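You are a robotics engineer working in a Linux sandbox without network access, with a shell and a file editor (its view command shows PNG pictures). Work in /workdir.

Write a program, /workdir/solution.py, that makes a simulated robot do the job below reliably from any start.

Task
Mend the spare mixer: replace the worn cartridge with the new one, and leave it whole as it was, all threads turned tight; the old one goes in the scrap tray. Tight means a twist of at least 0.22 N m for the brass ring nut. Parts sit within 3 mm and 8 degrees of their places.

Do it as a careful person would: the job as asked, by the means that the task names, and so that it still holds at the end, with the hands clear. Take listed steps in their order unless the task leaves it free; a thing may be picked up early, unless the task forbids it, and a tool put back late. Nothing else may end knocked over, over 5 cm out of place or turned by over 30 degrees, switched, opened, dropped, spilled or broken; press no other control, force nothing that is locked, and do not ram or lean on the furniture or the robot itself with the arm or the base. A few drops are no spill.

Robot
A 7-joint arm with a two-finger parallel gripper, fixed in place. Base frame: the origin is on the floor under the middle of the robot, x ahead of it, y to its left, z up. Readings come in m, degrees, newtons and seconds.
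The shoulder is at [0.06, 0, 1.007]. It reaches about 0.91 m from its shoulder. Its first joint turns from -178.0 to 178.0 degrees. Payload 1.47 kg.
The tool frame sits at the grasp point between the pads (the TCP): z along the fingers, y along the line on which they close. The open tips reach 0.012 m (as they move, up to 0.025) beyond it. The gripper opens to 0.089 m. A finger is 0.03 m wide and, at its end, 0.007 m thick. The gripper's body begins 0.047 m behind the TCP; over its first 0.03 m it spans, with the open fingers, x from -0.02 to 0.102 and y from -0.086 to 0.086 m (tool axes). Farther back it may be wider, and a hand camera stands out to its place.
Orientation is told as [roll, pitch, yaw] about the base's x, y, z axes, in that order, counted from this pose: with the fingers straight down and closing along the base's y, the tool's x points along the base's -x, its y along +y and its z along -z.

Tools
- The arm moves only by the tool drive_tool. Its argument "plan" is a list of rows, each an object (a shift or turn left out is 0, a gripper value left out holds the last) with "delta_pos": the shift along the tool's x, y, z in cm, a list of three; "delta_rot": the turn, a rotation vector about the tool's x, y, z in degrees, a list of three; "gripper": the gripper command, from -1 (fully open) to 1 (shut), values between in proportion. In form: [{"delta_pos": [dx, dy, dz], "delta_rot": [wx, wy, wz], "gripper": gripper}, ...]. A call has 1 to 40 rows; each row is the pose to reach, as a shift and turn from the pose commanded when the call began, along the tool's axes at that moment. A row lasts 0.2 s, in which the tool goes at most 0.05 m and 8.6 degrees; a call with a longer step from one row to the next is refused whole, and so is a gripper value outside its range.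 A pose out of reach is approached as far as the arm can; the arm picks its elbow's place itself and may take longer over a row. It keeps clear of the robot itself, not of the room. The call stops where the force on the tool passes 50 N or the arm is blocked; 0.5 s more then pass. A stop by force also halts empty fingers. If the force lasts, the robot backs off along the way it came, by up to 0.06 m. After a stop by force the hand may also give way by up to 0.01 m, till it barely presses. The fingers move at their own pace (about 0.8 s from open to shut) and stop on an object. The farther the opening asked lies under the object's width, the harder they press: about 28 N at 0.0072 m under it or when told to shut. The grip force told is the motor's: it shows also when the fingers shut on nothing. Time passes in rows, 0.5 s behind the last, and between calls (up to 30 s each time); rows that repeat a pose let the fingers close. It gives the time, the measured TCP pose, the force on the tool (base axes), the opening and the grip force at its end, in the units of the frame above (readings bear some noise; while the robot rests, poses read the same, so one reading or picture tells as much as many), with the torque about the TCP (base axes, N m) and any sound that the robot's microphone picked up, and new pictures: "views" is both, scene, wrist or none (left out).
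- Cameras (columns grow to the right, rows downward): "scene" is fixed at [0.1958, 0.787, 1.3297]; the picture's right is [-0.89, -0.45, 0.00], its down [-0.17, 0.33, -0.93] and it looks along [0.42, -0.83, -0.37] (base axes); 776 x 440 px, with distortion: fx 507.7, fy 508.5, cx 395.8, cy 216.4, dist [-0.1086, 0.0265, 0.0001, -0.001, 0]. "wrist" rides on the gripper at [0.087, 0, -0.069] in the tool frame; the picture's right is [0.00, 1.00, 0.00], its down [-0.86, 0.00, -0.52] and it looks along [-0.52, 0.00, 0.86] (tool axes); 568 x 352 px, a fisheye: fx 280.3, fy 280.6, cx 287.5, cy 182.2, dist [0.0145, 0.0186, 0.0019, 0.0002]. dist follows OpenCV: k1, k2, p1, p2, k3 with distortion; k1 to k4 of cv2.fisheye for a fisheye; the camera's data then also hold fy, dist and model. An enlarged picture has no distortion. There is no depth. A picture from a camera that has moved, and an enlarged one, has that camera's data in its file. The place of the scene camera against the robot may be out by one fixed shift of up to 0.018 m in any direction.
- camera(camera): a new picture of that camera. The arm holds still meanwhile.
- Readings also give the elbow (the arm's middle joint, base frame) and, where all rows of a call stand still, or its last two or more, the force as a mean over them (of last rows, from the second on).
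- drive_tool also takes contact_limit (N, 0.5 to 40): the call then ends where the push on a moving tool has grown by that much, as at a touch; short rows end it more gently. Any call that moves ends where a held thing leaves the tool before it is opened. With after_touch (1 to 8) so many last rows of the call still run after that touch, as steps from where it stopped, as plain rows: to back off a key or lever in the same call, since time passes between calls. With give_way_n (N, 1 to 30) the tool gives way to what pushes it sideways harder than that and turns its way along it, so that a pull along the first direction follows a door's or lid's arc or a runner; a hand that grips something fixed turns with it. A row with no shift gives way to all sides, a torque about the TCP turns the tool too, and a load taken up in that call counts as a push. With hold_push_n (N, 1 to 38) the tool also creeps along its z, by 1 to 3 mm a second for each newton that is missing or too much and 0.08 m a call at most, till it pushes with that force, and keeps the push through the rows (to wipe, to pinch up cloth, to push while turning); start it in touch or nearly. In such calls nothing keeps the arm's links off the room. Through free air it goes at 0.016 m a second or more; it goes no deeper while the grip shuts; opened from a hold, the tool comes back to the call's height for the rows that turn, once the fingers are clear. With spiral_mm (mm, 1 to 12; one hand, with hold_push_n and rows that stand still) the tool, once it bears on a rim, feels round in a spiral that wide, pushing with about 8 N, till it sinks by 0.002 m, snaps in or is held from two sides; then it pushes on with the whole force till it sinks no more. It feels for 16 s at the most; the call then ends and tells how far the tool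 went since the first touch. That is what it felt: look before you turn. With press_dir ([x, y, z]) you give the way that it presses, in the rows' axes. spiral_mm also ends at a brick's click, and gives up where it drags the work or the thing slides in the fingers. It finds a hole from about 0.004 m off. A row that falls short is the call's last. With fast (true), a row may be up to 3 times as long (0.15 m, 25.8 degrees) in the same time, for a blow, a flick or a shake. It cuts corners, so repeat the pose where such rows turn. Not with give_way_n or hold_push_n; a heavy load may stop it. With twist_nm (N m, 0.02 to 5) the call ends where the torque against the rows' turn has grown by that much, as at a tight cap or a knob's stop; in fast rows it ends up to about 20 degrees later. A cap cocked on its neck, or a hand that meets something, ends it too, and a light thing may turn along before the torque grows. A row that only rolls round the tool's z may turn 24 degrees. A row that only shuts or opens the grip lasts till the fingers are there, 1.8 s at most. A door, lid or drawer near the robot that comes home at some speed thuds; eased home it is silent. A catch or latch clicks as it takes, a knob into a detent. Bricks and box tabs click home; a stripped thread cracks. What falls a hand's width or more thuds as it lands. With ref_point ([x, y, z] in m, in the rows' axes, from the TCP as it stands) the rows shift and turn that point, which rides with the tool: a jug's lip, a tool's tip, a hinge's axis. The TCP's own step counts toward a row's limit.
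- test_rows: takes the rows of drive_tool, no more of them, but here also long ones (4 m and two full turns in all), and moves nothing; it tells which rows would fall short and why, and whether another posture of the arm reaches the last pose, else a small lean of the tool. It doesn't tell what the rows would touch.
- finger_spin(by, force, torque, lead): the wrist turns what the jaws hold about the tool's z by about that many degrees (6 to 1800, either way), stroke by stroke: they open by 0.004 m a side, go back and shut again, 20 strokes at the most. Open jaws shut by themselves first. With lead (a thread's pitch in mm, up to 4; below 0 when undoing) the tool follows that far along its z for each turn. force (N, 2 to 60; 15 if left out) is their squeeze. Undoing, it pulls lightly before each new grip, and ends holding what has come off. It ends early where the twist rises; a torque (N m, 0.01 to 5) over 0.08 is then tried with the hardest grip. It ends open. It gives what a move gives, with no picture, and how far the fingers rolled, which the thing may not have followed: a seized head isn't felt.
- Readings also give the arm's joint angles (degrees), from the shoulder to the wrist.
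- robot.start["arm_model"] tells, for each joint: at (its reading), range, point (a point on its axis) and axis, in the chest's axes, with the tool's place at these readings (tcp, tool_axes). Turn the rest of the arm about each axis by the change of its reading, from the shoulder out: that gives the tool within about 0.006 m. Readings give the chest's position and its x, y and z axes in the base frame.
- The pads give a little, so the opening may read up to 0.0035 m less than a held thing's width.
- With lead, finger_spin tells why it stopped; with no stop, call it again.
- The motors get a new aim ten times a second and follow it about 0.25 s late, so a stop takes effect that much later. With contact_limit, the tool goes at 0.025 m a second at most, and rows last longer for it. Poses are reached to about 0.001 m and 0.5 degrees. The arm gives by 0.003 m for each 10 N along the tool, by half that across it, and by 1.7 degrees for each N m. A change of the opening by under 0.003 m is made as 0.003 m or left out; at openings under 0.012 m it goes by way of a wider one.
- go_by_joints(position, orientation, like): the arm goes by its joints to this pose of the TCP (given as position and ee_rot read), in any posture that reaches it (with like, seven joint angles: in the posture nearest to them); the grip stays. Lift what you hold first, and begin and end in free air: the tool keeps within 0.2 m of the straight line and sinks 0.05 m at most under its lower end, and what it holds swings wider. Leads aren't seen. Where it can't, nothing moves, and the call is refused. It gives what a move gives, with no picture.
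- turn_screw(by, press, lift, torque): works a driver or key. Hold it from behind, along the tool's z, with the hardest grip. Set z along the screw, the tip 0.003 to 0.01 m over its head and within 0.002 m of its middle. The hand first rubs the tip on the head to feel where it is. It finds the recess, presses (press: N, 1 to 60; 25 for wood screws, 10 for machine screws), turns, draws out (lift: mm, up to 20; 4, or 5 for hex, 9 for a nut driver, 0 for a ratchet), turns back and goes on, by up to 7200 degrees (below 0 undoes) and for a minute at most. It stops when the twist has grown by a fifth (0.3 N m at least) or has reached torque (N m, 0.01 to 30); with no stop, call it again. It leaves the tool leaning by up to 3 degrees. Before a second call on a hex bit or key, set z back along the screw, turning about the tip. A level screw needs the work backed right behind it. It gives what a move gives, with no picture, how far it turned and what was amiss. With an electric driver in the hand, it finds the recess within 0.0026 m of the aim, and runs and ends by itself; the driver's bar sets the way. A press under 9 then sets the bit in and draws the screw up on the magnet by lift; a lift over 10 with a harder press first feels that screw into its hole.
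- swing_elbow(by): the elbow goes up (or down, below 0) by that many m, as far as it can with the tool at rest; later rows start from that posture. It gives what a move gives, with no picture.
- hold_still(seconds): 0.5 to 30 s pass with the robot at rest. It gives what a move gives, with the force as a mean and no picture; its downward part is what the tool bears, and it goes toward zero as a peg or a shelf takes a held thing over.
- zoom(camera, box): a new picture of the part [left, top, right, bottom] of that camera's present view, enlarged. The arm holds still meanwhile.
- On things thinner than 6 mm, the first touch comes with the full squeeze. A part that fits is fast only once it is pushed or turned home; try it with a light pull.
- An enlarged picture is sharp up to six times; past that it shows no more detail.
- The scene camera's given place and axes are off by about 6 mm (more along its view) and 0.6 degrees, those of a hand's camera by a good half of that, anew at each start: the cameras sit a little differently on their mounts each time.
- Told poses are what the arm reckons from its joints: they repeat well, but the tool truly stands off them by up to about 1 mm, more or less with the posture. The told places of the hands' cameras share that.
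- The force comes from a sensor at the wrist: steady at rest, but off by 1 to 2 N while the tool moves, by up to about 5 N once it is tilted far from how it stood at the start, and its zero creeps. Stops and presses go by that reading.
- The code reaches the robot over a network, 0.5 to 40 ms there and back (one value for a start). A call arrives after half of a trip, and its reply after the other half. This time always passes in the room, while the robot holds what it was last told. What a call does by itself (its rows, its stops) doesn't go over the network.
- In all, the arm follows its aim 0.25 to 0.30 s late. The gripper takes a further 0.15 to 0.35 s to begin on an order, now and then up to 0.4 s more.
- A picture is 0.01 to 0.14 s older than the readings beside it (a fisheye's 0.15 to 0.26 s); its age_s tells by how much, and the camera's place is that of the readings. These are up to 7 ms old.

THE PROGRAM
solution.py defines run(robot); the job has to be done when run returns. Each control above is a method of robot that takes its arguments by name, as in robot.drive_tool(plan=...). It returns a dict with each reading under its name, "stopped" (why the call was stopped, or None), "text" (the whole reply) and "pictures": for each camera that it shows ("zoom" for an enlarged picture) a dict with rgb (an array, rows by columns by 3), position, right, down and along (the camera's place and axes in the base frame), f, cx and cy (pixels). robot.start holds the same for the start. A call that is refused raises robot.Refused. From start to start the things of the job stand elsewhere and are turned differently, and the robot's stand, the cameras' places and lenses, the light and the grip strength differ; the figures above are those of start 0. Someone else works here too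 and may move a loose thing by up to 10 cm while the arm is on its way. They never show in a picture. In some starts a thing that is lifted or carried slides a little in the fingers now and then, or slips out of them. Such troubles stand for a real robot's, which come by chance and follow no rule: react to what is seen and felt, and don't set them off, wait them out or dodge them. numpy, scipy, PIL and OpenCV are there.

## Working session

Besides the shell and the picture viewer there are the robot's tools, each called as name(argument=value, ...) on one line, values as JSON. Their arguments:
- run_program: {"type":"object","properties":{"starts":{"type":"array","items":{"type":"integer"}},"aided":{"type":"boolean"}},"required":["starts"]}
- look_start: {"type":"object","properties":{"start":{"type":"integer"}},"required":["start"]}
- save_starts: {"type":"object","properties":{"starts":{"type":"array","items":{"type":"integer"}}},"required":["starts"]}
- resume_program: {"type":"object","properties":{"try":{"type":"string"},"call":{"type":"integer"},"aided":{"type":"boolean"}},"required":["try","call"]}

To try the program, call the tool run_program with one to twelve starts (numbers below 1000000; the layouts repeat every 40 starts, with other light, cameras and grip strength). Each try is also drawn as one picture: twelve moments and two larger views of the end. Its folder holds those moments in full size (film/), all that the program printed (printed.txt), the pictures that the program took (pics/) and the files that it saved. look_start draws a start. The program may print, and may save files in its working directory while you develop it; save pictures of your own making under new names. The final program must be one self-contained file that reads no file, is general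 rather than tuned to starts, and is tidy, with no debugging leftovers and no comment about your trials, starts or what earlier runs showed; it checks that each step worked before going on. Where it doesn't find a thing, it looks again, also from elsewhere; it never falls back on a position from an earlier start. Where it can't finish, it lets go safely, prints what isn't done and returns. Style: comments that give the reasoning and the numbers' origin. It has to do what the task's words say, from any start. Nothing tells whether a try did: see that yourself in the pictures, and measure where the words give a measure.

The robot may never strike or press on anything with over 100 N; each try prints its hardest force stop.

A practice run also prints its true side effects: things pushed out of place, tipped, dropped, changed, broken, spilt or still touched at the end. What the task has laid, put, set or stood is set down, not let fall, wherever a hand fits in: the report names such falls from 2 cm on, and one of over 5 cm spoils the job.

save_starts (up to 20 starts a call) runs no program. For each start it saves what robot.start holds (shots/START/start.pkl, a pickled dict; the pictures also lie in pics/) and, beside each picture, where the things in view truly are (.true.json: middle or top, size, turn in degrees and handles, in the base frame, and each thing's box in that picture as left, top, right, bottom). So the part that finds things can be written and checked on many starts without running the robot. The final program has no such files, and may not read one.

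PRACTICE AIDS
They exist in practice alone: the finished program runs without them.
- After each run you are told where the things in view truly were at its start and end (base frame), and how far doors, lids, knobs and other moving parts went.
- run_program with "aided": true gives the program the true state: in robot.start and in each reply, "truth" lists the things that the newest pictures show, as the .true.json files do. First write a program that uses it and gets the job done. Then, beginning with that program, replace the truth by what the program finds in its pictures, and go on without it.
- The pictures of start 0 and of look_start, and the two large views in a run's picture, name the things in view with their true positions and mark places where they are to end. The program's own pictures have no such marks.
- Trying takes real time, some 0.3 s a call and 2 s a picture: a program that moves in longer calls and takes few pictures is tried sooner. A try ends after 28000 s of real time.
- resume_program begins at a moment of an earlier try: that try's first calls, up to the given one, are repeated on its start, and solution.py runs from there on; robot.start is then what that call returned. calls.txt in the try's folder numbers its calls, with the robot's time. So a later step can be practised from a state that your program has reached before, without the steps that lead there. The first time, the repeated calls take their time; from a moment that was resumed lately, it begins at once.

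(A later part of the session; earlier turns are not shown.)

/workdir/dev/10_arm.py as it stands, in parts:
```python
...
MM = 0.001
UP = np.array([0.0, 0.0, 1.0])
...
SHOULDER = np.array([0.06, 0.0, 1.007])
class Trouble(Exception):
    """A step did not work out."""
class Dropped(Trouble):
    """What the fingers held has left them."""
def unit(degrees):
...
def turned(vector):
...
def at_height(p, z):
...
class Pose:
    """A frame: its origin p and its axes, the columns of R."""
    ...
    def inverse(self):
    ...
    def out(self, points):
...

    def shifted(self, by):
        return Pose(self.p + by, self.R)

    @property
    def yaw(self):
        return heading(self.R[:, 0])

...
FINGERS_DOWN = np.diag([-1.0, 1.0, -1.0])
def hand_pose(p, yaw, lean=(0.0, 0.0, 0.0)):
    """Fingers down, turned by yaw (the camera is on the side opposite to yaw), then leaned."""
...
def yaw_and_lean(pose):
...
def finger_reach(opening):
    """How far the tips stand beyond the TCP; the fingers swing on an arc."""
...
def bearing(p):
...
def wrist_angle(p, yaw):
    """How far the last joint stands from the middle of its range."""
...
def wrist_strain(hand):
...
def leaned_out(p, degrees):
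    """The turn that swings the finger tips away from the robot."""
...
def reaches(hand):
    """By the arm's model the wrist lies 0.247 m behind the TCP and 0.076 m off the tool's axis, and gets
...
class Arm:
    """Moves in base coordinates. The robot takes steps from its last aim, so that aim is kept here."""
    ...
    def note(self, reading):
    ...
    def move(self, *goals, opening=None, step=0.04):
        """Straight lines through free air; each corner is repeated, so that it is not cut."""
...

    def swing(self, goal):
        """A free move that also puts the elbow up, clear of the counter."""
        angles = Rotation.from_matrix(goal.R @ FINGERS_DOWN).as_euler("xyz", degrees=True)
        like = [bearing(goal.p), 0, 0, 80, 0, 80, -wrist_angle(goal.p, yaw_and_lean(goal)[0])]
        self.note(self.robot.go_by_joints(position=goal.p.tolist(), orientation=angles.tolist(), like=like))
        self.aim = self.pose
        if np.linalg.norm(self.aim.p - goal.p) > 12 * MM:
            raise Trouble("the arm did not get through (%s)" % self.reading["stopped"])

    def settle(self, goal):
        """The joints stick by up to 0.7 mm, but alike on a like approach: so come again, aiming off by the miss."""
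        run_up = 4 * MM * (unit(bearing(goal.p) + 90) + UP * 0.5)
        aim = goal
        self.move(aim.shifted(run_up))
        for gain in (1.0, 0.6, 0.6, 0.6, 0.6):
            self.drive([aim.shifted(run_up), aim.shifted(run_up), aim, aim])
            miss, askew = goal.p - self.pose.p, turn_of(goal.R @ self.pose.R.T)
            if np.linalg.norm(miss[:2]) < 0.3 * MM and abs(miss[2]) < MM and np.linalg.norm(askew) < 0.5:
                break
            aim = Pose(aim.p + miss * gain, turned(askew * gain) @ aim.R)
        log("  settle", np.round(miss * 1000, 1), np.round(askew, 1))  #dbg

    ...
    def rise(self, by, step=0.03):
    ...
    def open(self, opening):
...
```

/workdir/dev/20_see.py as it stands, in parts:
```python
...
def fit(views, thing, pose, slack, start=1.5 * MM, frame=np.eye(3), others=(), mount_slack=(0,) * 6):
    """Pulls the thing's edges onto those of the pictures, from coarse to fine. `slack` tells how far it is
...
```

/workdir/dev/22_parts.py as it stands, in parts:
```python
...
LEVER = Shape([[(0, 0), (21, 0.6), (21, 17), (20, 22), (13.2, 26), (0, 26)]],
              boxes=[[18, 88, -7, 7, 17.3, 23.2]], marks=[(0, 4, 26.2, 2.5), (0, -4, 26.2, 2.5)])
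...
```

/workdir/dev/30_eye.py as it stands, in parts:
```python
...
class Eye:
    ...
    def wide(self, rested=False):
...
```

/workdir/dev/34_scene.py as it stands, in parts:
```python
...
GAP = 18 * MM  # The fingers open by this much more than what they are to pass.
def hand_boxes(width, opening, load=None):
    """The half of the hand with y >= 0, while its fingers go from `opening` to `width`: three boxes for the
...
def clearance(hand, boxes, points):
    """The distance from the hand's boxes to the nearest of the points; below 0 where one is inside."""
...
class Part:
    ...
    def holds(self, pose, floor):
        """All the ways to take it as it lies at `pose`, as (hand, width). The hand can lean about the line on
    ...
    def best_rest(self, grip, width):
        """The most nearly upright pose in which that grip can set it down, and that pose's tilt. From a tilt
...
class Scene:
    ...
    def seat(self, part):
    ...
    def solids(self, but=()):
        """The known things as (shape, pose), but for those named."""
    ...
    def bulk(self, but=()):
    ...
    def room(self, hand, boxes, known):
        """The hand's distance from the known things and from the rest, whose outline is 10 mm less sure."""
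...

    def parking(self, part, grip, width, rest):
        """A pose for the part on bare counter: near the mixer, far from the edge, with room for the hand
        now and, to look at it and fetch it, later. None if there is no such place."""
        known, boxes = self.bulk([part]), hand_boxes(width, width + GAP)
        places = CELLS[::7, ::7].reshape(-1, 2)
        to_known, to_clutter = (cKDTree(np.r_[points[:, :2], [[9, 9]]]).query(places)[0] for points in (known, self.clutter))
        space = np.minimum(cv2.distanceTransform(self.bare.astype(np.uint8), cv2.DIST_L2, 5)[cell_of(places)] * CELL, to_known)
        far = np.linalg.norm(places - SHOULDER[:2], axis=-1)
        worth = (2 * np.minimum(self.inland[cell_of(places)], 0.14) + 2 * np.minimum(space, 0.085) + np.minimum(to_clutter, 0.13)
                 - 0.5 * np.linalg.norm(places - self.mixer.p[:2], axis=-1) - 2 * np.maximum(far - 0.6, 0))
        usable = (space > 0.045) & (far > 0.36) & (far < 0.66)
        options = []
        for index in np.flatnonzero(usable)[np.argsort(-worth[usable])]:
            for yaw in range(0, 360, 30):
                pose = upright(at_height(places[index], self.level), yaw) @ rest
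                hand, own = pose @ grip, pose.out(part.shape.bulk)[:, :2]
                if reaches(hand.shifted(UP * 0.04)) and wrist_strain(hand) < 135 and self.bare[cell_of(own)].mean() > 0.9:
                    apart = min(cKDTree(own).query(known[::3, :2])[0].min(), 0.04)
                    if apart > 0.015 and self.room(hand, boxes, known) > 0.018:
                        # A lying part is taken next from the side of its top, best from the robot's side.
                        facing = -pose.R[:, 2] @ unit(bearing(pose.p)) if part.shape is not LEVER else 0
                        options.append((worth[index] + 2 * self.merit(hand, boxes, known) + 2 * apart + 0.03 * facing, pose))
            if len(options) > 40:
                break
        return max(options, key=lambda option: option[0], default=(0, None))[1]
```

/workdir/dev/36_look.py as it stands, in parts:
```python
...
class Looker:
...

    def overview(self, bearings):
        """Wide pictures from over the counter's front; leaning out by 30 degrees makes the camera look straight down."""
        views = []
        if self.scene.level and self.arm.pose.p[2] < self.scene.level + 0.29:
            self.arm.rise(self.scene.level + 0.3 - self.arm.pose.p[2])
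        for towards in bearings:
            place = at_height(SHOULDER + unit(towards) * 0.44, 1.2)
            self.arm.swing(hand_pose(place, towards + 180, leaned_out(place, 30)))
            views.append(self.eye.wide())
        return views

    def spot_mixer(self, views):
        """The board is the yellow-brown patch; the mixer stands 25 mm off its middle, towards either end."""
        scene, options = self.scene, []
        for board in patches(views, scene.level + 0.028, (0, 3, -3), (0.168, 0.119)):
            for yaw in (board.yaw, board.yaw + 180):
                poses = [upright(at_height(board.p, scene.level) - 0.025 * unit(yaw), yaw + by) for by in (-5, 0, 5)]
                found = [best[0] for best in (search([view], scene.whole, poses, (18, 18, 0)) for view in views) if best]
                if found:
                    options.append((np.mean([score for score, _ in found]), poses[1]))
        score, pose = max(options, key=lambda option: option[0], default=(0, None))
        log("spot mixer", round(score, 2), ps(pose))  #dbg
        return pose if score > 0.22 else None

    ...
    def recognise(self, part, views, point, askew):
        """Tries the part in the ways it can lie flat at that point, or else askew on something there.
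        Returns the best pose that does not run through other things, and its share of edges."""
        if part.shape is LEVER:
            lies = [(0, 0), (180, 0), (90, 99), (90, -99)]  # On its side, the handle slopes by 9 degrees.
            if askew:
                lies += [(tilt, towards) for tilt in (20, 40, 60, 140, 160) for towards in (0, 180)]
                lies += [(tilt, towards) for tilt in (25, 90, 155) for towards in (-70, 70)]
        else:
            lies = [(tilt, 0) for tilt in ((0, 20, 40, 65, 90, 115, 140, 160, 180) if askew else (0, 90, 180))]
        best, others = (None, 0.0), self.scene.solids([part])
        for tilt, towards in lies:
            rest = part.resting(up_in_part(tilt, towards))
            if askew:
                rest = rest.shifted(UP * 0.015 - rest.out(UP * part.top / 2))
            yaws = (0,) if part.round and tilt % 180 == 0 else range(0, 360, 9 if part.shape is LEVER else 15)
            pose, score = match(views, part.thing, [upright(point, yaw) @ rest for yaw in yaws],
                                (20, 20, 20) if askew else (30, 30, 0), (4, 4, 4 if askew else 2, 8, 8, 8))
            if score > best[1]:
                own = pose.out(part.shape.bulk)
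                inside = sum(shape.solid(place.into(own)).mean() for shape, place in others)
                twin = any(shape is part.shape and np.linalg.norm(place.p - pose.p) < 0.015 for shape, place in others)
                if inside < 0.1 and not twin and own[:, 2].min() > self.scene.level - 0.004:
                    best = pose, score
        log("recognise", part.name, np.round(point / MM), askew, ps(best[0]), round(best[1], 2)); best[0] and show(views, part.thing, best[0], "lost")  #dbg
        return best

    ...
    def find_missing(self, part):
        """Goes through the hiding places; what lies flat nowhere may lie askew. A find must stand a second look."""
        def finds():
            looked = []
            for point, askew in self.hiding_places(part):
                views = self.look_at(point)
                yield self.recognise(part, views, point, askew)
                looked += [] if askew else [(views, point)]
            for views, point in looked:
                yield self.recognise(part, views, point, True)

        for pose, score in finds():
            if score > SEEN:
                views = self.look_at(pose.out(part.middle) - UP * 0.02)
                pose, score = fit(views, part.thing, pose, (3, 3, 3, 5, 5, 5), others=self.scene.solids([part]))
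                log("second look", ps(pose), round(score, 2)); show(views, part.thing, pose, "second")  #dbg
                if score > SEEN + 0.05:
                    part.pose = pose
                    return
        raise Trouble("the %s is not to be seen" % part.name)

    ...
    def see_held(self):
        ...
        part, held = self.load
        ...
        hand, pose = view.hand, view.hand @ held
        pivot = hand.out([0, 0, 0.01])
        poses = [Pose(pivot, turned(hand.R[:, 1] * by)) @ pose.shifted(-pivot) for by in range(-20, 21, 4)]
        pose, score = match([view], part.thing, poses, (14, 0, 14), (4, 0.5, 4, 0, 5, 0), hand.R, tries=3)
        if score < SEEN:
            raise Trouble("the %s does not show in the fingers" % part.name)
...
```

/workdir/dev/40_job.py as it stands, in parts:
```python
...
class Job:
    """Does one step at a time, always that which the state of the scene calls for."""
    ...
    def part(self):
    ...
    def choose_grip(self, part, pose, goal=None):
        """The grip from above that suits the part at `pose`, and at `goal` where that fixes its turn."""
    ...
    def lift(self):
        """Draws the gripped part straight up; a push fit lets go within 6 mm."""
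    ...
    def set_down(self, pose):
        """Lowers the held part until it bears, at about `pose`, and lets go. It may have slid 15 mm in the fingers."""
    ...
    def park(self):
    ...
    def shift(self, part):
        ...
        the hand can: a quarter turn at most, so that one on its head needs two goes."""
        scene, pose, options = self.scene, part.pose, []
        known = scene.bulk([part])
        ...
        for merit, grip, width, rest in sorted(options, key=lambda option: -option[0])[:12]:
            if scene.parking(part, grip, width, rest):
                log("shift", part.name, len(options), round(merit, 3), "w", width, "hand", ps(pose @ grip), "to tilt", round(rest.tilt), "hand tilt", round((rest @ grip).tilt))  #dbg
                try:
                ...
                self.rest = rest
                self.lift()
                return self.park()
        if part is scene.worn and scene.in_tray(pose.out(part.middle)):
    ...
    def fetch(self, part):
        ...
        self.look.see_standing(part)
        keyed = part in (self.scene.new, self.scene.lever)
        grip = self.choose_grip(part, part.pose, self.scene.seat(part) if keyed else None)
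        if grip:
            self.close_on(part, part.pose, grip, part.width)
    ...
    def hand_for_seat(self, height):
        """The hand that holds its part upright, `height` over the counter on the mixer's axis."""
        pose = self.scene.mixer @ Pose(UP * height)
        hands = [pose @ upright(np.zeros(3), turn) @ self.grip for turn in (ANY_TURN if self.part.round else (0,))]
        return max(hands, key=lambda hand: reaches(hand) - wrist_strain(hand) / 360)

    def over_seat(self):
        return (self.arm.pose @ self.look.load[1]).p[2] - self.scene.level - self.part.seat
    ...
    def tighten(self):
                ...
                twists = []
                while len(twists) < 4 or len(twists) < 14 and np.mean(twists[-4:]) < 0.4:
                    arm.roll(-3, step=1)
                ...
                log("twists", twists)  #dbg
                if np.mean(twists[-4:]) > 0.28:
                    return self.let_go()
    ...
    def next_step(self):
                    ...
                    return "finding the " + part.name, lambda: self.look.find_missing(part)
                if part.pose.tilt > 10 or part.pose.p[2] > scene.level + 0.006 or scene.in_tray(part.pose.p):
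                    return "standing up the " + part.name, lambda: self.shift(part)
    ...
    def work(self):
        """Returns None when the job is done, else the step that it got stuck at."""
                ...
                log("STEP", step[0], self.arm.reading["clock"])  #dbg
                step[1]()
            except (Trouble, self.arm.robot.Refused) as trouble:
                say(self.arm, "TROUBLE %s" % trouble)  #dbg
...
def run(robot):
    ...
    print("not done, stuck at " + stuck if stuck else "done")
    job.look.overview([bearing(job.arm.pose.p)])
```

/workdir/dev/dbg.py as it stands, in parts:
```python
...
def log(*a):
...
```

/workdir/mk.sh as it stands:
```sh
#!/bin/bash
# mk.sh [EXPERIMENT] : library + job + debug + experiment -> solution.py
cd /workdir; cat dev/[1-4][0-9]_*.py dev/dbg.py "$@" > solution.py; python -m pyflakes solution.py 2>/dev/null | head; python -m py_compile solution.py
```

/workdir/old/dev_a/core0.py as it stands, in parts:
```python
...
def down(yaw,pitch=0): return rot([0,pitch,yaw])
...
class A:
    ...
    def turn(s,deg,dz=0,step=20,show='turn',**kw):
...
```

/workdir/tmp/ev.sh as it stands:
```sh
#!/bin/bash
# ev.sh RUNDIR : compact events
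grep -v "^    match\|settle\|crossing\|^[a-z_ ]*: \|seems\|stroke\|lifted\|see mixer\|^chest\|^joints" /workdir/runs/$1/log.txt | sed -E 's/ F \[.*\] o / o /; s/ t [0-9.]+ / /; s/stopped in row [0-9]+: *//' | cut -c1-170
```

View /workdir/tmp/g.jpg

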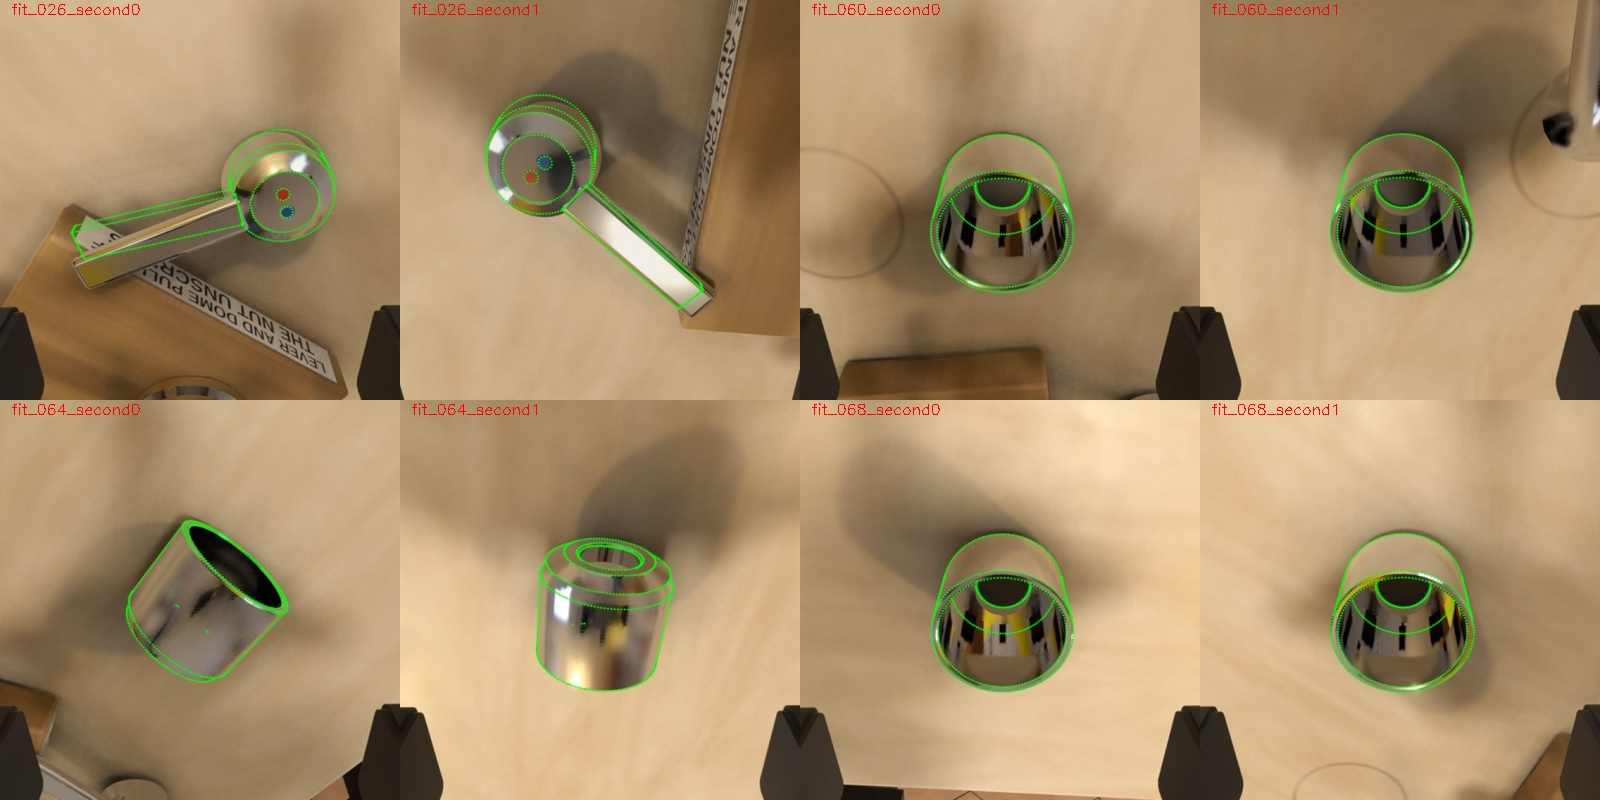

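```bash
cd /workdir && python - <<'EOF'
p='dev/10_arm.py'; s=open(p).read()
s=s.replace('''    def shifted(self, by):
        return Pose(self.p + by, self.R)
''','''    def shifted(self, by):
        return Pose(self.p + by, self.R)

    def swung(self, pivot, by):
        return Pose(pivot, turned(by)) @ self.shifted(-pivot)
''')
old=s[s.index("    def swing(self, goal):"):s.index("    def settle(self")]
s=s.replace(old,'''    def swing(self, goal):
        """A free move that also puts the elbow up, clear of the counter. If no way is found, it goes straight."""
        angles = Rotation.from_matrix(goal.R @ FINGERS_DOWN).as_euler("xyz", degrees=True)
        like = [bearing(goal.p), 0, 0, 80, 0, 80, -wrist_angle(goal.p, yaw_and_lean(goal)[0])]
        try:
            self.note(self.robot.go_by_joints(position=goal.p.tolist(), orientation=angles.tolist(), like=like))
        except self.robot.Refused:
            log("swing refused")  #dbg
            self.move(goal)
        self.aim = self.pose
        if np.linalg.norm(self.aim.p - goal.p) > 12 * MM:
            raise Trouble("the arm did not get through (%s)" % self.reading["stopped"])

    @property
    def wound_up(self):
        """Whether the elbow has drifted so far round that the first joint may run into its end."""
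        return abs(self.reading["joint angles"][0] - bearing(self.pose.p)) > 65

''')
open(p,'w').write(s)

p='dev/36_look.py'; s=open(p).read()
old=s[s.index("    def overview(self"):s.index("    def spot_mixer")]
s=s.replace(old,'''    def stand_back(self, towards):
        """Takes the hand high over the counter's front. Leaning out by 30 degrees, its camera looks straight down."""
        if self.scene.level and self.arm.pose.p[2] < self.scene.level + 0.29:
            self.arm.rise(self.scene.level + 0.3 - self.arm.pose.p[2])
        place = at_height(SHOULDER + unit(towards) * 0.44, 1.2)
        self.arm.swing(hand_pose(place, towards + 180, leaned_out(place, 30)))

    def overview(self, bearings):
        views = []
        for towards in bearings:
            self.stand_back(towards)
            views.append(self.eye.wide())
        return views

''')
s=s.replace('''                own = pose.out(part.shape.bulk)
                inside''','''                own = pose.out(0.8 * part.shape.bulk + 0.2 * UP * part.top / 2)  # shrunk, as it may touch them
                inside''').replace("own[:, 2].min() > self.scene.level - 0.004","own[:, 2].min() > self.scene.level - 0.001")
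s=s.replace('''                pose, score = fit(views, part.thing, pose, (3, 3, 3, 5, 5, 5), others=self.scene.solids([part]))
''','''                starts = [pose.swung(pose.out(UP * part.top / 2), by) for by in 8 * np.r_[[[0, 0, 0]], np.eye(3), -np.eye(3)]]
                pose, score = max((fit(views, part.thing, start, (3, 3, 3, 5, 5, 5), others=self.scene.solids([part]))
                                   for start in starts), key=lambda found: found[1])
''')
s=s.replace('''        pivot = hand.out([0, 0, 0.01])
        poses = [Pose(pivot, turned(hand.R[:, 1] * by)) @ pose.shifted(-pivot) for by in range(-20, 21, 4)]
''','''        poses = [pose.swung(hand.out([0, 0, 0.01]), hand.R[:, 1] * by) for by in range(-20, 21, 4)]
''')
open(p,'w').write(s)

p='dev/34_scene.py'; s=open(p).read()
s=s.replace('''    def parking(self, part, grip, width, rest):''','''    def ways_to_shift(self, part, pose):
        """The ways to pick up a part that lies at `pose`, as (worth, grip, width, rest), the best first.
        Turning it towards upright counts most, as long as the hand has room for that."""
        known, ways = self.bulk([part]), []
        for hand, width in part.holds(pose, max(self.level, pose.out(part.shape.bulk)[:, 2].min())):
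            boxes, grip = hand_boxes(width, width + GAP), pose.inverse() @ hand
            before = hand.shifted(-hand.R[:, 2] * 0.05)
            path = [hand, before, hand.shifted(UP * 0.04), before.shifted(UP * 0.06)]
            if not (reaches(hand) and reaches(path[2]) and wrist_strain(hand) < 150):
                continue
            rest, tilt = part.best_rest(grip, width)
            if rest and min(clearance(step, boxes, known) for step in path) > 1.5 * MM:
                worth = min(self.merit(step, boxes, known) for step in path[:2]) - 0.0001 * (180 - hand.tilt)
                # Gripped far from its centre, a part swings round between the pads.
                worth -= 0.8 * np.linalg.norm(grip.out([0, 0, finger_reach(width) - 0.01]) - UP * part.top / 2)
                if min(self.room(step, boxes, known) for step in path) > 1.5 * MM:
                    worth += 0.001 * (180 - tilt)
                ways.append((worth, grip, width, rest))
        return sorted(ways, key=lambda way: -way[0])

    def parking(self, part, grip, width, rest):''')
s=s.replace('''                        # A lying part is taken next from the side of its top, best from the robot's side.
                        facing = -pose.R[:, 2] @ unit(bearing(pose.p)) if part.shape is not LEVER else 0
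                        options.append((worth[index] + 2 * self.merit(hand, boxes, known) + 2 * apart + 0.03 * facing, pose))
''','''                        option = worth[index] + 2 * self.merit(hand, boxes, known) + 2 * apart
                        if 45 < pose.tilt < 135:  # It is to be taken again, for the second quarter turn.
                            option += 2 * max([way[0] for way in self.ways_to_shift(part, pose)], default=0)
                        options.append((option, pose))
''')
open(p,'w').write(s)

p='dev/40_job.py'; s=open(p).read()
old=s[s.index("        scene, pose, options = self.scene, part.pose, []"):s.index("            if scene.parking(part, grip, width, rest):")]
s=s.replace(old,'''        scene, pose = self.scene, part.pose
        for merit, grip, width, rest in scene.ways_to_shift(part, pose)[:12]:
''')
s=s.replace('''            if scene.parking(part, grip, width, rest):
                log("shift", part.name, len(options), round''','''            place = scene.parking(part, grip, width, rest)
            if place:
                log("shift", part.name, np.round(grip.out([0, 0, finger_reach(width) - 0.01]) / MM), round''')
s=s.replace('''                self.lift()
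                return self.park()''','''                self.lift()
                return self.set_down(place)''')
s=s.replace('''        keyed = part in (self.scene.new, self.scene.lever)
        grip = self.choose_grip(part, part.pose, self.scene.seat(part) if keyed else None)
''','''        grip = self.choose_grip(part, part.pose, None if part is self.scene.worn else self.scene.seat(part))
''')
old=s[s.index("        pose = self.scene.mixer @ Pose(UP * height)\n"):s.index("    def over_seat")]
s=s.replace(old,'''        return self.scene.mixer @ Pose(UP * height) @ self.grip

''')
s=s.replace("part.pose.tilt > 10 or","part.pose.tilt > 4 or")
s=s.replace("while len(twists) < 4 or len(twists) < 14 and np.mean(twists[-4:]) < 0.4:","while len(twists) < 3 or len(twists) < 14 and np.mean(twists[-3:]) < 0.39:")
s=s.replace("if np.mean(twists[-4:]) > 0.28:","if np.mean(twists[-4:]) > 0.3:")
s=s.replace('''                step[1]()
''','''                if self.arm.wound_up and not self.arm.held_width:
                    log("wound up", self.arm.reading["joint angles"])  #dbg
                    self.look.stand_back(bearing(self.arm.pose.p))
                step[1]()
''')
s=s.replace("    job.look.overview([bearing(job.arm.pose.p)])\n","    job.look.stand_back(bearing(job.arm.pose.p))\n")
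open(p,'w').write(s)
EOF
cat > dev/e5.py <<'EOF'


# practice only: opens the fingers at random moments of a carry, to exercise the recovery
def run(robot):
    job = Job(robot)
    rng = np.random.default_rng(int(abs(robot.start["position"][0] * 1e4 + robot.start["joint angles"][6] * 10) + robot.start["pictures"]["wrist"]["rgb"].sum()))
    plain, left = Arm.drive, [5]
    def drive(self, poses, opening=None, **options):
        if self.held_width and job.part not in job.scene.stack and left[0] and not options.get("hold_push_n") and rng.random() < 0.012 + 0.004 * len(poses):
            left[0] -= 1
            plain(self, poses[:rng.integers(len(poses)) + 1], opening, **options)
            width, self.held_width = self.held_width, None
            self.aim = self.pose
            plain(self, [self.aim], width + 0.007)
            self.aim = self.pose
            log("FAKE DROP", job.part.name, np.round((self.pose.p - UP * job.scene.level) / MM), "from axis", round(np.linalg.norm((self.pose.p - job.scene.mixer.p)[:2]) / MM))
            raise Dropped("dropped")
        return plain(self, poses, opening, **options)
    Arm.drive = drive
    stuck = job.work()
    print("not done, stuck at " + stuck if stuck else "done")
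    job.look.stand_back(bearing(job.arm.pose.p))
EOF
./mk.sh dev/e5.py
```

```text
(no output)
```

run_program(starts=[104,105,106,107,108,109])

```text
start 104: the program ran to its end; ended at 750 s after 423 calls; force stops 0; side effects: none; picture: runs/040_start104/film.png
truly, at the start (base frame, m): spare mixer middle [0.61, -0.081, 0.928], turned -74.0 degrees; new cartridge middle [0.593, 0.088, 0.897], turned -55.0 degrees; chrome dome middle [0.595, -0.029, 0.994], turned -74.0 degrees; mixer lever middle [0.604, -0.061, 1.032], turned -74.0 degrees; mixer scrap top [0.604, 0.282, 0.869], turned 136.0 degrees
truly, at the end (base frame, m): spare mixer middle [0.61, -0.081, 0.928], turned -74.0 degrees; chrome dome middle [0.595, -0.029, 0.994], turned -75.0 degrees; mixer lever middle [0.604, -0.061, 1.032], turned -75.0 degrees; worn cartridge middle [0.602, 0.28, 0.901], turned -60.0 degrees; mixer scrap top [0.604, 0.282, 0.869], turned 136.0 degrees; scrap tray middle [0.604, 0.282, 0.876], turned 136.0 degrees
truly, parts that move: kettle switch turns from 0 (shut) to 14 (open) degrees: 0 at the start, 0 to 0 on the way, 0 at the end; kettle lid turns from 0 (shut) to 82 (open) degrees: -0 at the start, -0 to -0 on the way, -0 at the end; kitchen scale tare button slides from 0 (shut) to 2 (open) mm: -0 at the start, -0 to -0 on the way, -0 at the end; store cupboard door turns from 0 (shut) to 100 (open) degrees: 0 at the start, 0 to 0 on the way, 0 at the end
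taking off the ring nut: dropped
putting on the ring nut: dropped
putting on the ring nut: dropped
done

start 105: the program ran to its end; ended at 1892 s after 912 calls; force stops 0; side effects: none; picture: runs/040_start105/film.png
truly, at the start (base frame, m): spare mixer middle [0.527, -0.087, 0.928], turned -111.0 degrees; new cartridge middle [0.567, 0.151, 0.897], turned -137.0 degrees; chrome dome middle [0.546, -0.037, 0.994], turned -111.0 degrees; mixer lever middle [0.534, -0.068, 1.032], turned -111.0 degrees; mixer scrap top [0.471, 0.204, 0.869], turned -4.0 degrees; scrap tray middle [0.471, 0.204, 0.876], turned -4.0 degrees
truly, at the end (base frame, m): spare mixer middle [0.527, -0.087, 0.928], turned -110.0 degrees; new cartridge middle [0.545, -0.036, 1.002], turned -110.0 degrees; chrome dome middle [0.546, -0.036, 0.995], turned -109.0 degrees; mixer lever middle [0.545, -0.251, 0.878], turned -180.0 degrees; worn cartridge middle [0.47, 0.202, 0.901], turned -60.0 degrees; mixer scrap top [0.471, 0.204, 0.869], turned -4.0 degrees; scrap tray middle [0.471, 0.204, 0.876], turned -4.0 degrees; milk pan lid middle [0.77, 0.226, 0.957], turned -90.0 degrees; milk pan middle [0.77, 0.16, 0.904], turned -90.0 degrees
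truly, parts that move: kettle switch turns from 0 (shut) to 14 (open) degrees: 0 at the start, 0 to 0 on the way, 0 at the end; kitchen scale tare button slides from 0 (shut) to 2 (open) mm: -0 at the start, -0 to -0 on the way, -0 at the end; dishwasher power button slides from 0 (shut) to 2 (open) mm: -0 at the start, -0 to -0 on the way, -0 at the end; kettle lid turns from 0 (shut) to 82 (open) degrees: -0 at the start, -0 to -0 on the way, -0 at the end
putting on the dome: dropped
finding the dome: the dome is not to be seen
finding the dome: the dome is not to be seen
finding the dome: the dome is not to be seen
finding the dome: the dome is not to be seen
finding the dome: the dome is not to be seen
finding the dome: the dome is not to be seen
standing up the dome: the fingers shut to 0 mm, not on 54 mm
finding the dome: the dome is not to be seen
not done, stuck at finding the dome

start 106: the program ran to its end; ended at 1006 s after 563 calls; force stops 0; side effects: none; picture: runs/040_start106/film.png
truly, at the start (base frame, m): spare mixer middle [0.594, -0.151, 0.928], turned -124.0 degrees; new cartridge middle [0.508, 0.179, 0.897], turned -62.0 degrees; chrome dome middle [0.624, -0.106, 0.994], turned -124.0 degrees; mixer lever middle [0.605, -0.134, 1.032], turned -124.0 degrees; mixer scrap top [0.633, 0.1, 0.869], turned 126.0 degrees
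truly, at the end (base frame, m): spare mixer middle [0.594, -0.151, 0.928], turned -125.0 degrees; chrome dome middle [0.624, -0.106, 0.994], turned -158.0 degrees; mixer lever middle [0.606, -0.134, 1.032], turned -124.0 degrees; worn cartridge middle [0.633, 0.1, 0.901], turned 20.0 degrees; mixer scrap top [0.633, 0.1, 0.869], turned 126.0 degrees; scrap tray middle [0.633, 0.1, 0.876], turned 126.0 degrees; milk pan lid middle [0.82, 0.176, 0.957], turned -90.0 degrees
truly, parts that move: kettle switch turns from 0 (shut) to 14 (open) degrees: 0 at the start, 0 to 0 on the way, 0 at the end; kitchen scale tare button slides from 0 (shut) to 2 (open) mm: -0 at the start, -0 to -0 on the way, -0 at the end; kettle lid turns from 0 (shut) to 82 (open) degrees: -0 at the start, -0 to -0 on the way, -0 at the end; store cupboard door turns from 0 (shut) to 100 (open) degrees: 0 at the start, 0 to 0 on the way, 0 at the end
taking off the lever: dropped
taking off the dome: dropped
taking off the worn cartridge: dropped
putting on the new cartridge: the new cartridge does not go into its place
putting on the new cartridge: dropped
putting on the ring nut: dropped
done

start 107: the program ran to its end; ended at 1940 s after 947 calls; force stops 0; side effects: mixer worn was dropped, not set down; picture: runs/040_start107/film.png
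truly, at the start (base frame, m): spare mixer middle [0.548, 0.318, 0.928], turned -29.0 degrees; new cartridge middle [0.369, 0.407, 0.897], turned -103.0 degrees; chrome dome middle [0.501, 0.344, 0.994], turned -29.0 degrees; mixer lever middle [0.53, 0.328, 1.032], turned -29.0 degrees; mixer scrap top [0.412, 0.504, 0.869], turned -9.0 degrees
truly, at the end (base frame, m): spare mixer middle [0.548, 0.318, 0.928], turned -29.0 degrees; new cartridge middle [0.5, 0.343, 1.002], turned -30.0 degrees; brass ring nut middle [0.501, 0.344, 0.997], turned -112.0 degrees; chrome dome middle [0.284, 0.463, 0.889], turned 90.0 degrees; mixer lever middle [0.658, 0.139, 0.878], turned -60.0 degrees; worn cartridge middle [0.412, 0.504, 0.901], turned 10.0 degrees; mixer scrap top [0.412, 0.504, 0.869], turned -9.0 degrees; water bottle cap middle [0.792, 0.382, 1.075], turned -45.0 degrees; scrap tray middle [0.412, 0.504, 0.876], turned -9.0 degrees
truly, parts that move: kettle switch turns from 0 (shut) to 14 (open) degrees: 0 at the start, 0 to 0 on the way, 0 at the end; kettle lid turns from 0 (shut) to 82 (open) degrees: -0 at the start, -0 to -0 on the way, -0 at the end; kitchen scale tare button slides from 0 (shut) to 2 (open) mm: -0 at the start, -0 to -0 on the way, -0 at the end
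taking off the lever: dropped
taking off the worn cartridge: dropped
putting on the ring nut: dropped
finding the ring nut: the ring nut is not to be seen
finding the ring nut: the ring nut is not to be seen
finding the ring nut: the ring nut is not to be seen
finding the ring nut: the ring nut is not to be seen
finding the ring nut: the ring nut is not to be seen
finding the ring nut: the ring nut is not to be seen
finding the ring nut: the ring nut is not to be seen
finding the ring nut: the ring nut is not to be seen
not done, stuck at finding the ring nut

start 108: the program ran to its end; ended at 858 s after 475 calls; force stops 0; side effects: none; picture: runs/040_start108/film.png
truly, at the start (base frame, m): spare mixer middle [0.578, -0.041, 0.928], turned -87.0 degrees; new cartridge middle [0.661, 0.154, 0.897], turned 160.0 degrees; chrome dome middle [0.575, 0.013, 0.994], turned -87.0 degrees; mixer lever middle [0.577, -0.02, 1.032], turned -87.0 degrees; mixer scrap top [0.524, 0.201, 0.869], turned 124.0 degrees
truly, at the end (base frame, m): spare mixer middle [0.578, -0.041, 0.928], turned -87.0 degrees; chrome dome middle [0.575, 0.013, 0.994], turned -179.0 degrees; mixer lever middle [0.577, -0.02, 1.032], turned -87.0 degrees; worn cartridge middle [0.521, 0.199, 0.901], turned -60.0 degrees; mixer scrap top [0.524, 0.201, 0.869], turned 124.0 degrees; scrap tray middle [0.524, 0.201, 0.876], turned 124.0 degrees
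truly, parts that move: kettle switch turns from 0 (shut) to 14 (open) degrees: 0 at the start, 0 to 0 on the way, 0 at the end
taking off the dome: dropped
taking off the ring nut: dropped
putting on the ring nut: dropped
done

start 109: the program ran to its end; ended at 2239 s after 1082 calls; force stops 0; side effects: none; picture: runs/040_start109/film.png
truly, at the start (base frame, m): spare mixer middle [0.626, -0.052, 0.928], turned -76.0 degrees; new cartridge middle [0.509, 0.205, 0.897], turned -76.0 degrees; chrome dome middle [0.612, 0.001, 0.994], turned -76.0 degrees; mixer lever middle [0.62, -0.032, 1.032], turned -76.0 degrees; mixer scrap top [0.598, 0.237, 0.869], turned 25.0 degrees; water bottle cap middle [0.78, -0.09, 1.075], turned -90.0 degrees
truly, at the end (base frame, m): spare mixer middle [0.625, -0.052, 0.928], turned -76.0 degrees; new cartridge middle [0.61, 0.0, 1.002], turned -76.0 degrees; chrome dome middle [0.612, 0.001, 0.995], turned -75.0 degrees; mixer lever middle [0.539, -0.202, 0.878], turned 120.0 degrees; worn cartridge middle [0.597, 0.238, 0.901], turned -79.0 degrees; mixer scrap top [0.598, 0.237, 0.869], turned 25.0 degrees; scrap tray middle [0.598, 0.237, 0.876], turned 25.0 degrees; milk pan lid middle [0.77, 0.326, 0.957], turned -90.0 degrees; water bottle cap middle [0.78, -0.09, 1.075], turned -90.0 degrees
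truly, parts that move: kettle switch turns from 0 (shut) to 14 (open) degrees: 0 at the start, 0 to 0 on the way, 0 at the end; kitchen scale tare button slides from 0 (shut) to 2 (open) mm: -0 at the start, -0 to -0 on the way, -0 at the end; kettle lid turns from 0 (shut) to 82 (open) degrees: -0 at the start, -0 to -0 on the way, -0 at the end; store cupboard door turns from 0 (shut) to 100 (open) degrees: 0 at the start, 0 to 0 on the way, 0 at the end
taking off the worn cartridge: dropped
scrapping the worn cartridge: dropped
putting on the dome: dropped
finding the dome: the dome is not to be seen
finding the dome: the dome is not to be seen
finding the dome: the dome is not to be seen
finding the dome: the dome is not to be seen
finding the dome: the dome is not to be seen
finding the dome: the dome is not to be seen
finding the dome: the dome is not to be seen
finding the dome: the dome is not to be seen
not done, stuck at finding the dome
```

```bash
cd /workdir; for s in 105 109; do tmp/ev.sh 040_start$s | grep -A4 "FAKE DROP dome" | head -5; grep -A14 "FAKE DROP dome" runs/040_start$s/log.txt | grep match | tr -d '\n'; echo; done;  tmp/ev.sh 040_start107 | grep -A4 "FAKE DROP ring"; grep -A14 "FAKE DROP ring" runs/040_start107/log.txt | grep match | tr -d '\n'; echo; tmp/ev.sh 040_start107 | grep -A24 "FAKE DROP worn" | cut -c1-150; echo; tmp/ev.sh 040_start106 | grep -A22 -m1 "STEP putting on the new"| cut -c1-150
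```

```text
FAKE DROP dome [548. -36. 151.] from axis 1
   TROUBLE dropped [547.6, -36.5, 1017.6] o 0.0607 0.0   J [4, 1, -9, 107, 0, 70, 6]
STEP finding the dome 443.5
recognise dome [ 547.  -37. 1020.] True [544.8, -37.2, 1057.3] yaw 5.9 tilt 178.6 0.21
recognise dome [548. -36. 894.] False None 0.0
    match [0.58] [0.26]    match [0.58] [0.21]    match [0.52] [0.17]    match [0.53] [0.16]    match [0.52] [0.19]    match [0.39] [0.2]    match [0.49] [0.23]    match [0.43] [0.18]    match [0.31] [0.21]    match [0.25] [0.17]    match [0.43] [0.2]
FAKE DROP dome [612.   1. 133.] from axis 0
   TROUBLE dropped [612.4, 1.4, 999.1] o 0.0608 0.0   J [0, 15, 0, 93, 0, 72, -24]
STEP finding the dome 790.8
recognise dome [6.12e+02 1.00e+00 1.02e+03] True [612.2, 0.4, 1056.7] yaw 0.8 tilt 179.2 0.22
recognise dome [612.   1. 894.] False None 0.0
    match [0.51] [0.24]    match [0.54] [0.21]    match [0.46] [0.16]    match [0.47] [0.18]    match [0.45] [0.21]    match [0.42] [0.2]    match [0.43] [0.24]    match [0.41] [0.16]    match [0.31] [0.22]    match [0.3] [0.2]    match [0.36] [0.18]
FAKE DROP ring nut [500. 346. 201.] from axis 1
   TROUBLE dropped [500.3, 345.6, 1065.9] o 0.0528 0.1   J [18, 18, 26, 79, -8, 84, 132]
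STEP finding the ring nut 442.6
recognise ring nut [ 500.  345. 1019.] True [501.2, 344.8, 1043.2] yaw -1.1 tilt 178.9 0.26
recognise ring nut [500. 346. 893.] False None 0.0
    match [0.55] [0.29]    match [0.63] [0.35]    match [0.56] [0.29]    match [0.49] [0.21]    match [0.42] [0.22]    match [0.43] [0.2]    match [0.51] [0.24]    match [0.46] [0.22]    match [0.44] [0.26]    match [0.29] [0.16]    match [0.34] [0.19]
FAKE DROP worn cartridge [412. 503. 220.] from axis 181
   TROUBLE dropped [412.3, 503.1, 1085.5] o 0.0161 0.3  thud J [45, 34, 19, 52, -10, 95, 104]
STEP finding the worn cartridge 266.5
recognise worn cartridge [412. 503. 869.] False [411.9, 502.9, 869.0] yaw -51.7 tilt 0.3 0.6
second look [412.0, 503.3, 868.9] yaw -49.7 tilt 0.2 0.54
STEP standing up the worn cartridge 288.8
shift worn cartridge [ 0. -1. 33.] 0.226 w 0.03 hand [408.0, 496.1, 914.1] yaw 59.9 tilt 150.0 to tilt 0 hand tilt 150
   grip worn cartridge [408.0, 496.0, 914.5] o 0.03 28.0   J [18, 17, 37, 121, -20, 16, 8]
   set down worn cartridge, off by -0.4 [698.5, 47.0, 910.3] o 0.03 27.9 J [-5, 25, 17, 101, -45, 44, 80]
STEP scrapping the worn cartridge 321.2
see worn cartridge [704.8, 42.3, 865.1] yaw -149.4 tilt 0.0 0.58
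   grip worn cartridge [704.7, 42.2, 934.9] o 0.0089 28.0   J [-16, 42, 32, 68, -21, 76, -16]
see tray [411.5, 504.7, 865.1] yaw 81.2 tilt 0.0 0.76
   set down worn cartridge, off by 0.2 [411.3, 505.5, 939.1] o 0.0089 28.3 J [34, 33, 29, 81, -16, 70, 145]
STEP putting on the new cartridge 353.9
see new cartridge [370.2, 406.9, 865.1] yaw 79.6 tilt 0.0 0.55
  rib [0.46, 0.11, 0.0, -0.02] [370.2, 406.9, 865.1] yaw -102.6 tilt 0.0
   grip new cartridge [370.5, 407.0, 934.0] o 0.0091 27.7   J [6, 15, 51, 110, -13, 61, -15]
see held new cartridge [ 0.2 -0.2 -0.7] [-0.  -0.1 -0. ] 0.67
   lowered to 0.5 [500.6, 344.6, 1038.8] o 0.0091 27.8 J [-6, 26, 58, 84, -22, 83, -99]
STEP fastening the new cartridge 394.4
home new cartridge -0.6
STEP putting on the ring nut 410.3
see ring nut [536.9, 190.0, 865.1] yaw -30.0 tilt 0.0 0.71
   grip ring nut [537.2, 190.2, 893.2] o 0.0456 27.4   J [7, 13, 15, 114, -4, 54, 115]

STEP putting on the new cartridge 375.2
see new cartridge [509.7, 180.1, 866.2] yaw 32.0 tilt 0.0 0.57
  rib [0.55, 0.07, 0.0, -0.06] [509.7, 180.1, 866.2] yaw -59.6 tilt 0.0
shift new cartridge [ 0. -0. 33.] 0.246 w 0.03 hand [509.0, 175.9, 913.1] yaw -100.0 tilt 165.0 to tilt 0 hand tilt 165
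   grip new cartridge [508.9, 175.8, 912.9] o 0.0297 27.7   J [4, 2, 13, 126, 18, 46, 105]
   set down new cartridge, off by 0.0 [638.0, -297.5, 912.9] o 0.0297 28.0 J [-26, 37, -8, 76, 22, 67, 90]
STEP putting on the new cartridge 410.3
see new cartridge [640.9, -294.3, 866.2] yaw -90.9 tilt 0.0 0.61
  rib [0.51, 0.1, 0.1, 0.0] [640.9, -294.3, 866.2] yaw -2.3 tilt 0.0
   grip new cartridge [641.2, -293.5, 936.1] o 0.0092 28.3   J [-28, 39, 2, 67, -1, 74, -24]
see held new cartridge [ 0.8  0.3 -0.7] [0.  0.2 0. ] 0.58
   lowered to 19.3 [624.8, -105.8, 1059.7] o 0.0088 27.4 J [-1, 20, -13, 76, 5, 84, 112]
   pushed to 19.2 [624.7, -106.0, 1059.6] o 0.0088 27.9   J [-1, 20, -13, 76, 5, 84, 112]
see held new cartridge [-0.  -0.  -0.1] [-0.  -0.1  0. ] 0.59
   lowered to 19.4 [624.9, -105.4, 1059.7] o 0.0088 28.2 J [-1, 20, -13, 76, 5, 84, 112]
   pushed to 19.3 [624.8, -105.6, 1059.6] o 0.0088 27.7   J [-1, 20, -13, 76, 5, 84, 112]
see held new cartridge [-0. -0. -0.] [ 0. -0. -0.] 0.59
   lowered to 19.6 [624.8, -105.3, 1059.9] o 0.0088 27.9 J [-1, 20, -13, 76, 5, 84, 111]
   pushed to 19.5 [625.4, -104.5, 1059.8] o 0.0088 28.0   J [0, 21, -14, 76, 5, 84, 112]
see held new cartridge [-0.1  0.1  0.1] [-0. -0.  0.] 0.59
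   lowered to 19.4 [624.5, -105.6, 1059.9] o 0.0088 28.2 J [0, 20, -14, 76, 5, 84, 112]
   pushed to 18.9 [622.3, -106.7, 1059.4] o 0.0092 27.6   J [0, 19, -14, 78, 5, 83, 112]
   TROUBLE the new cartridge does not go into its place [620.0, -106.9, 1078.4] o 0.0092 27.9   J [0, 20, -14, 73, 5, 87, 111]
```

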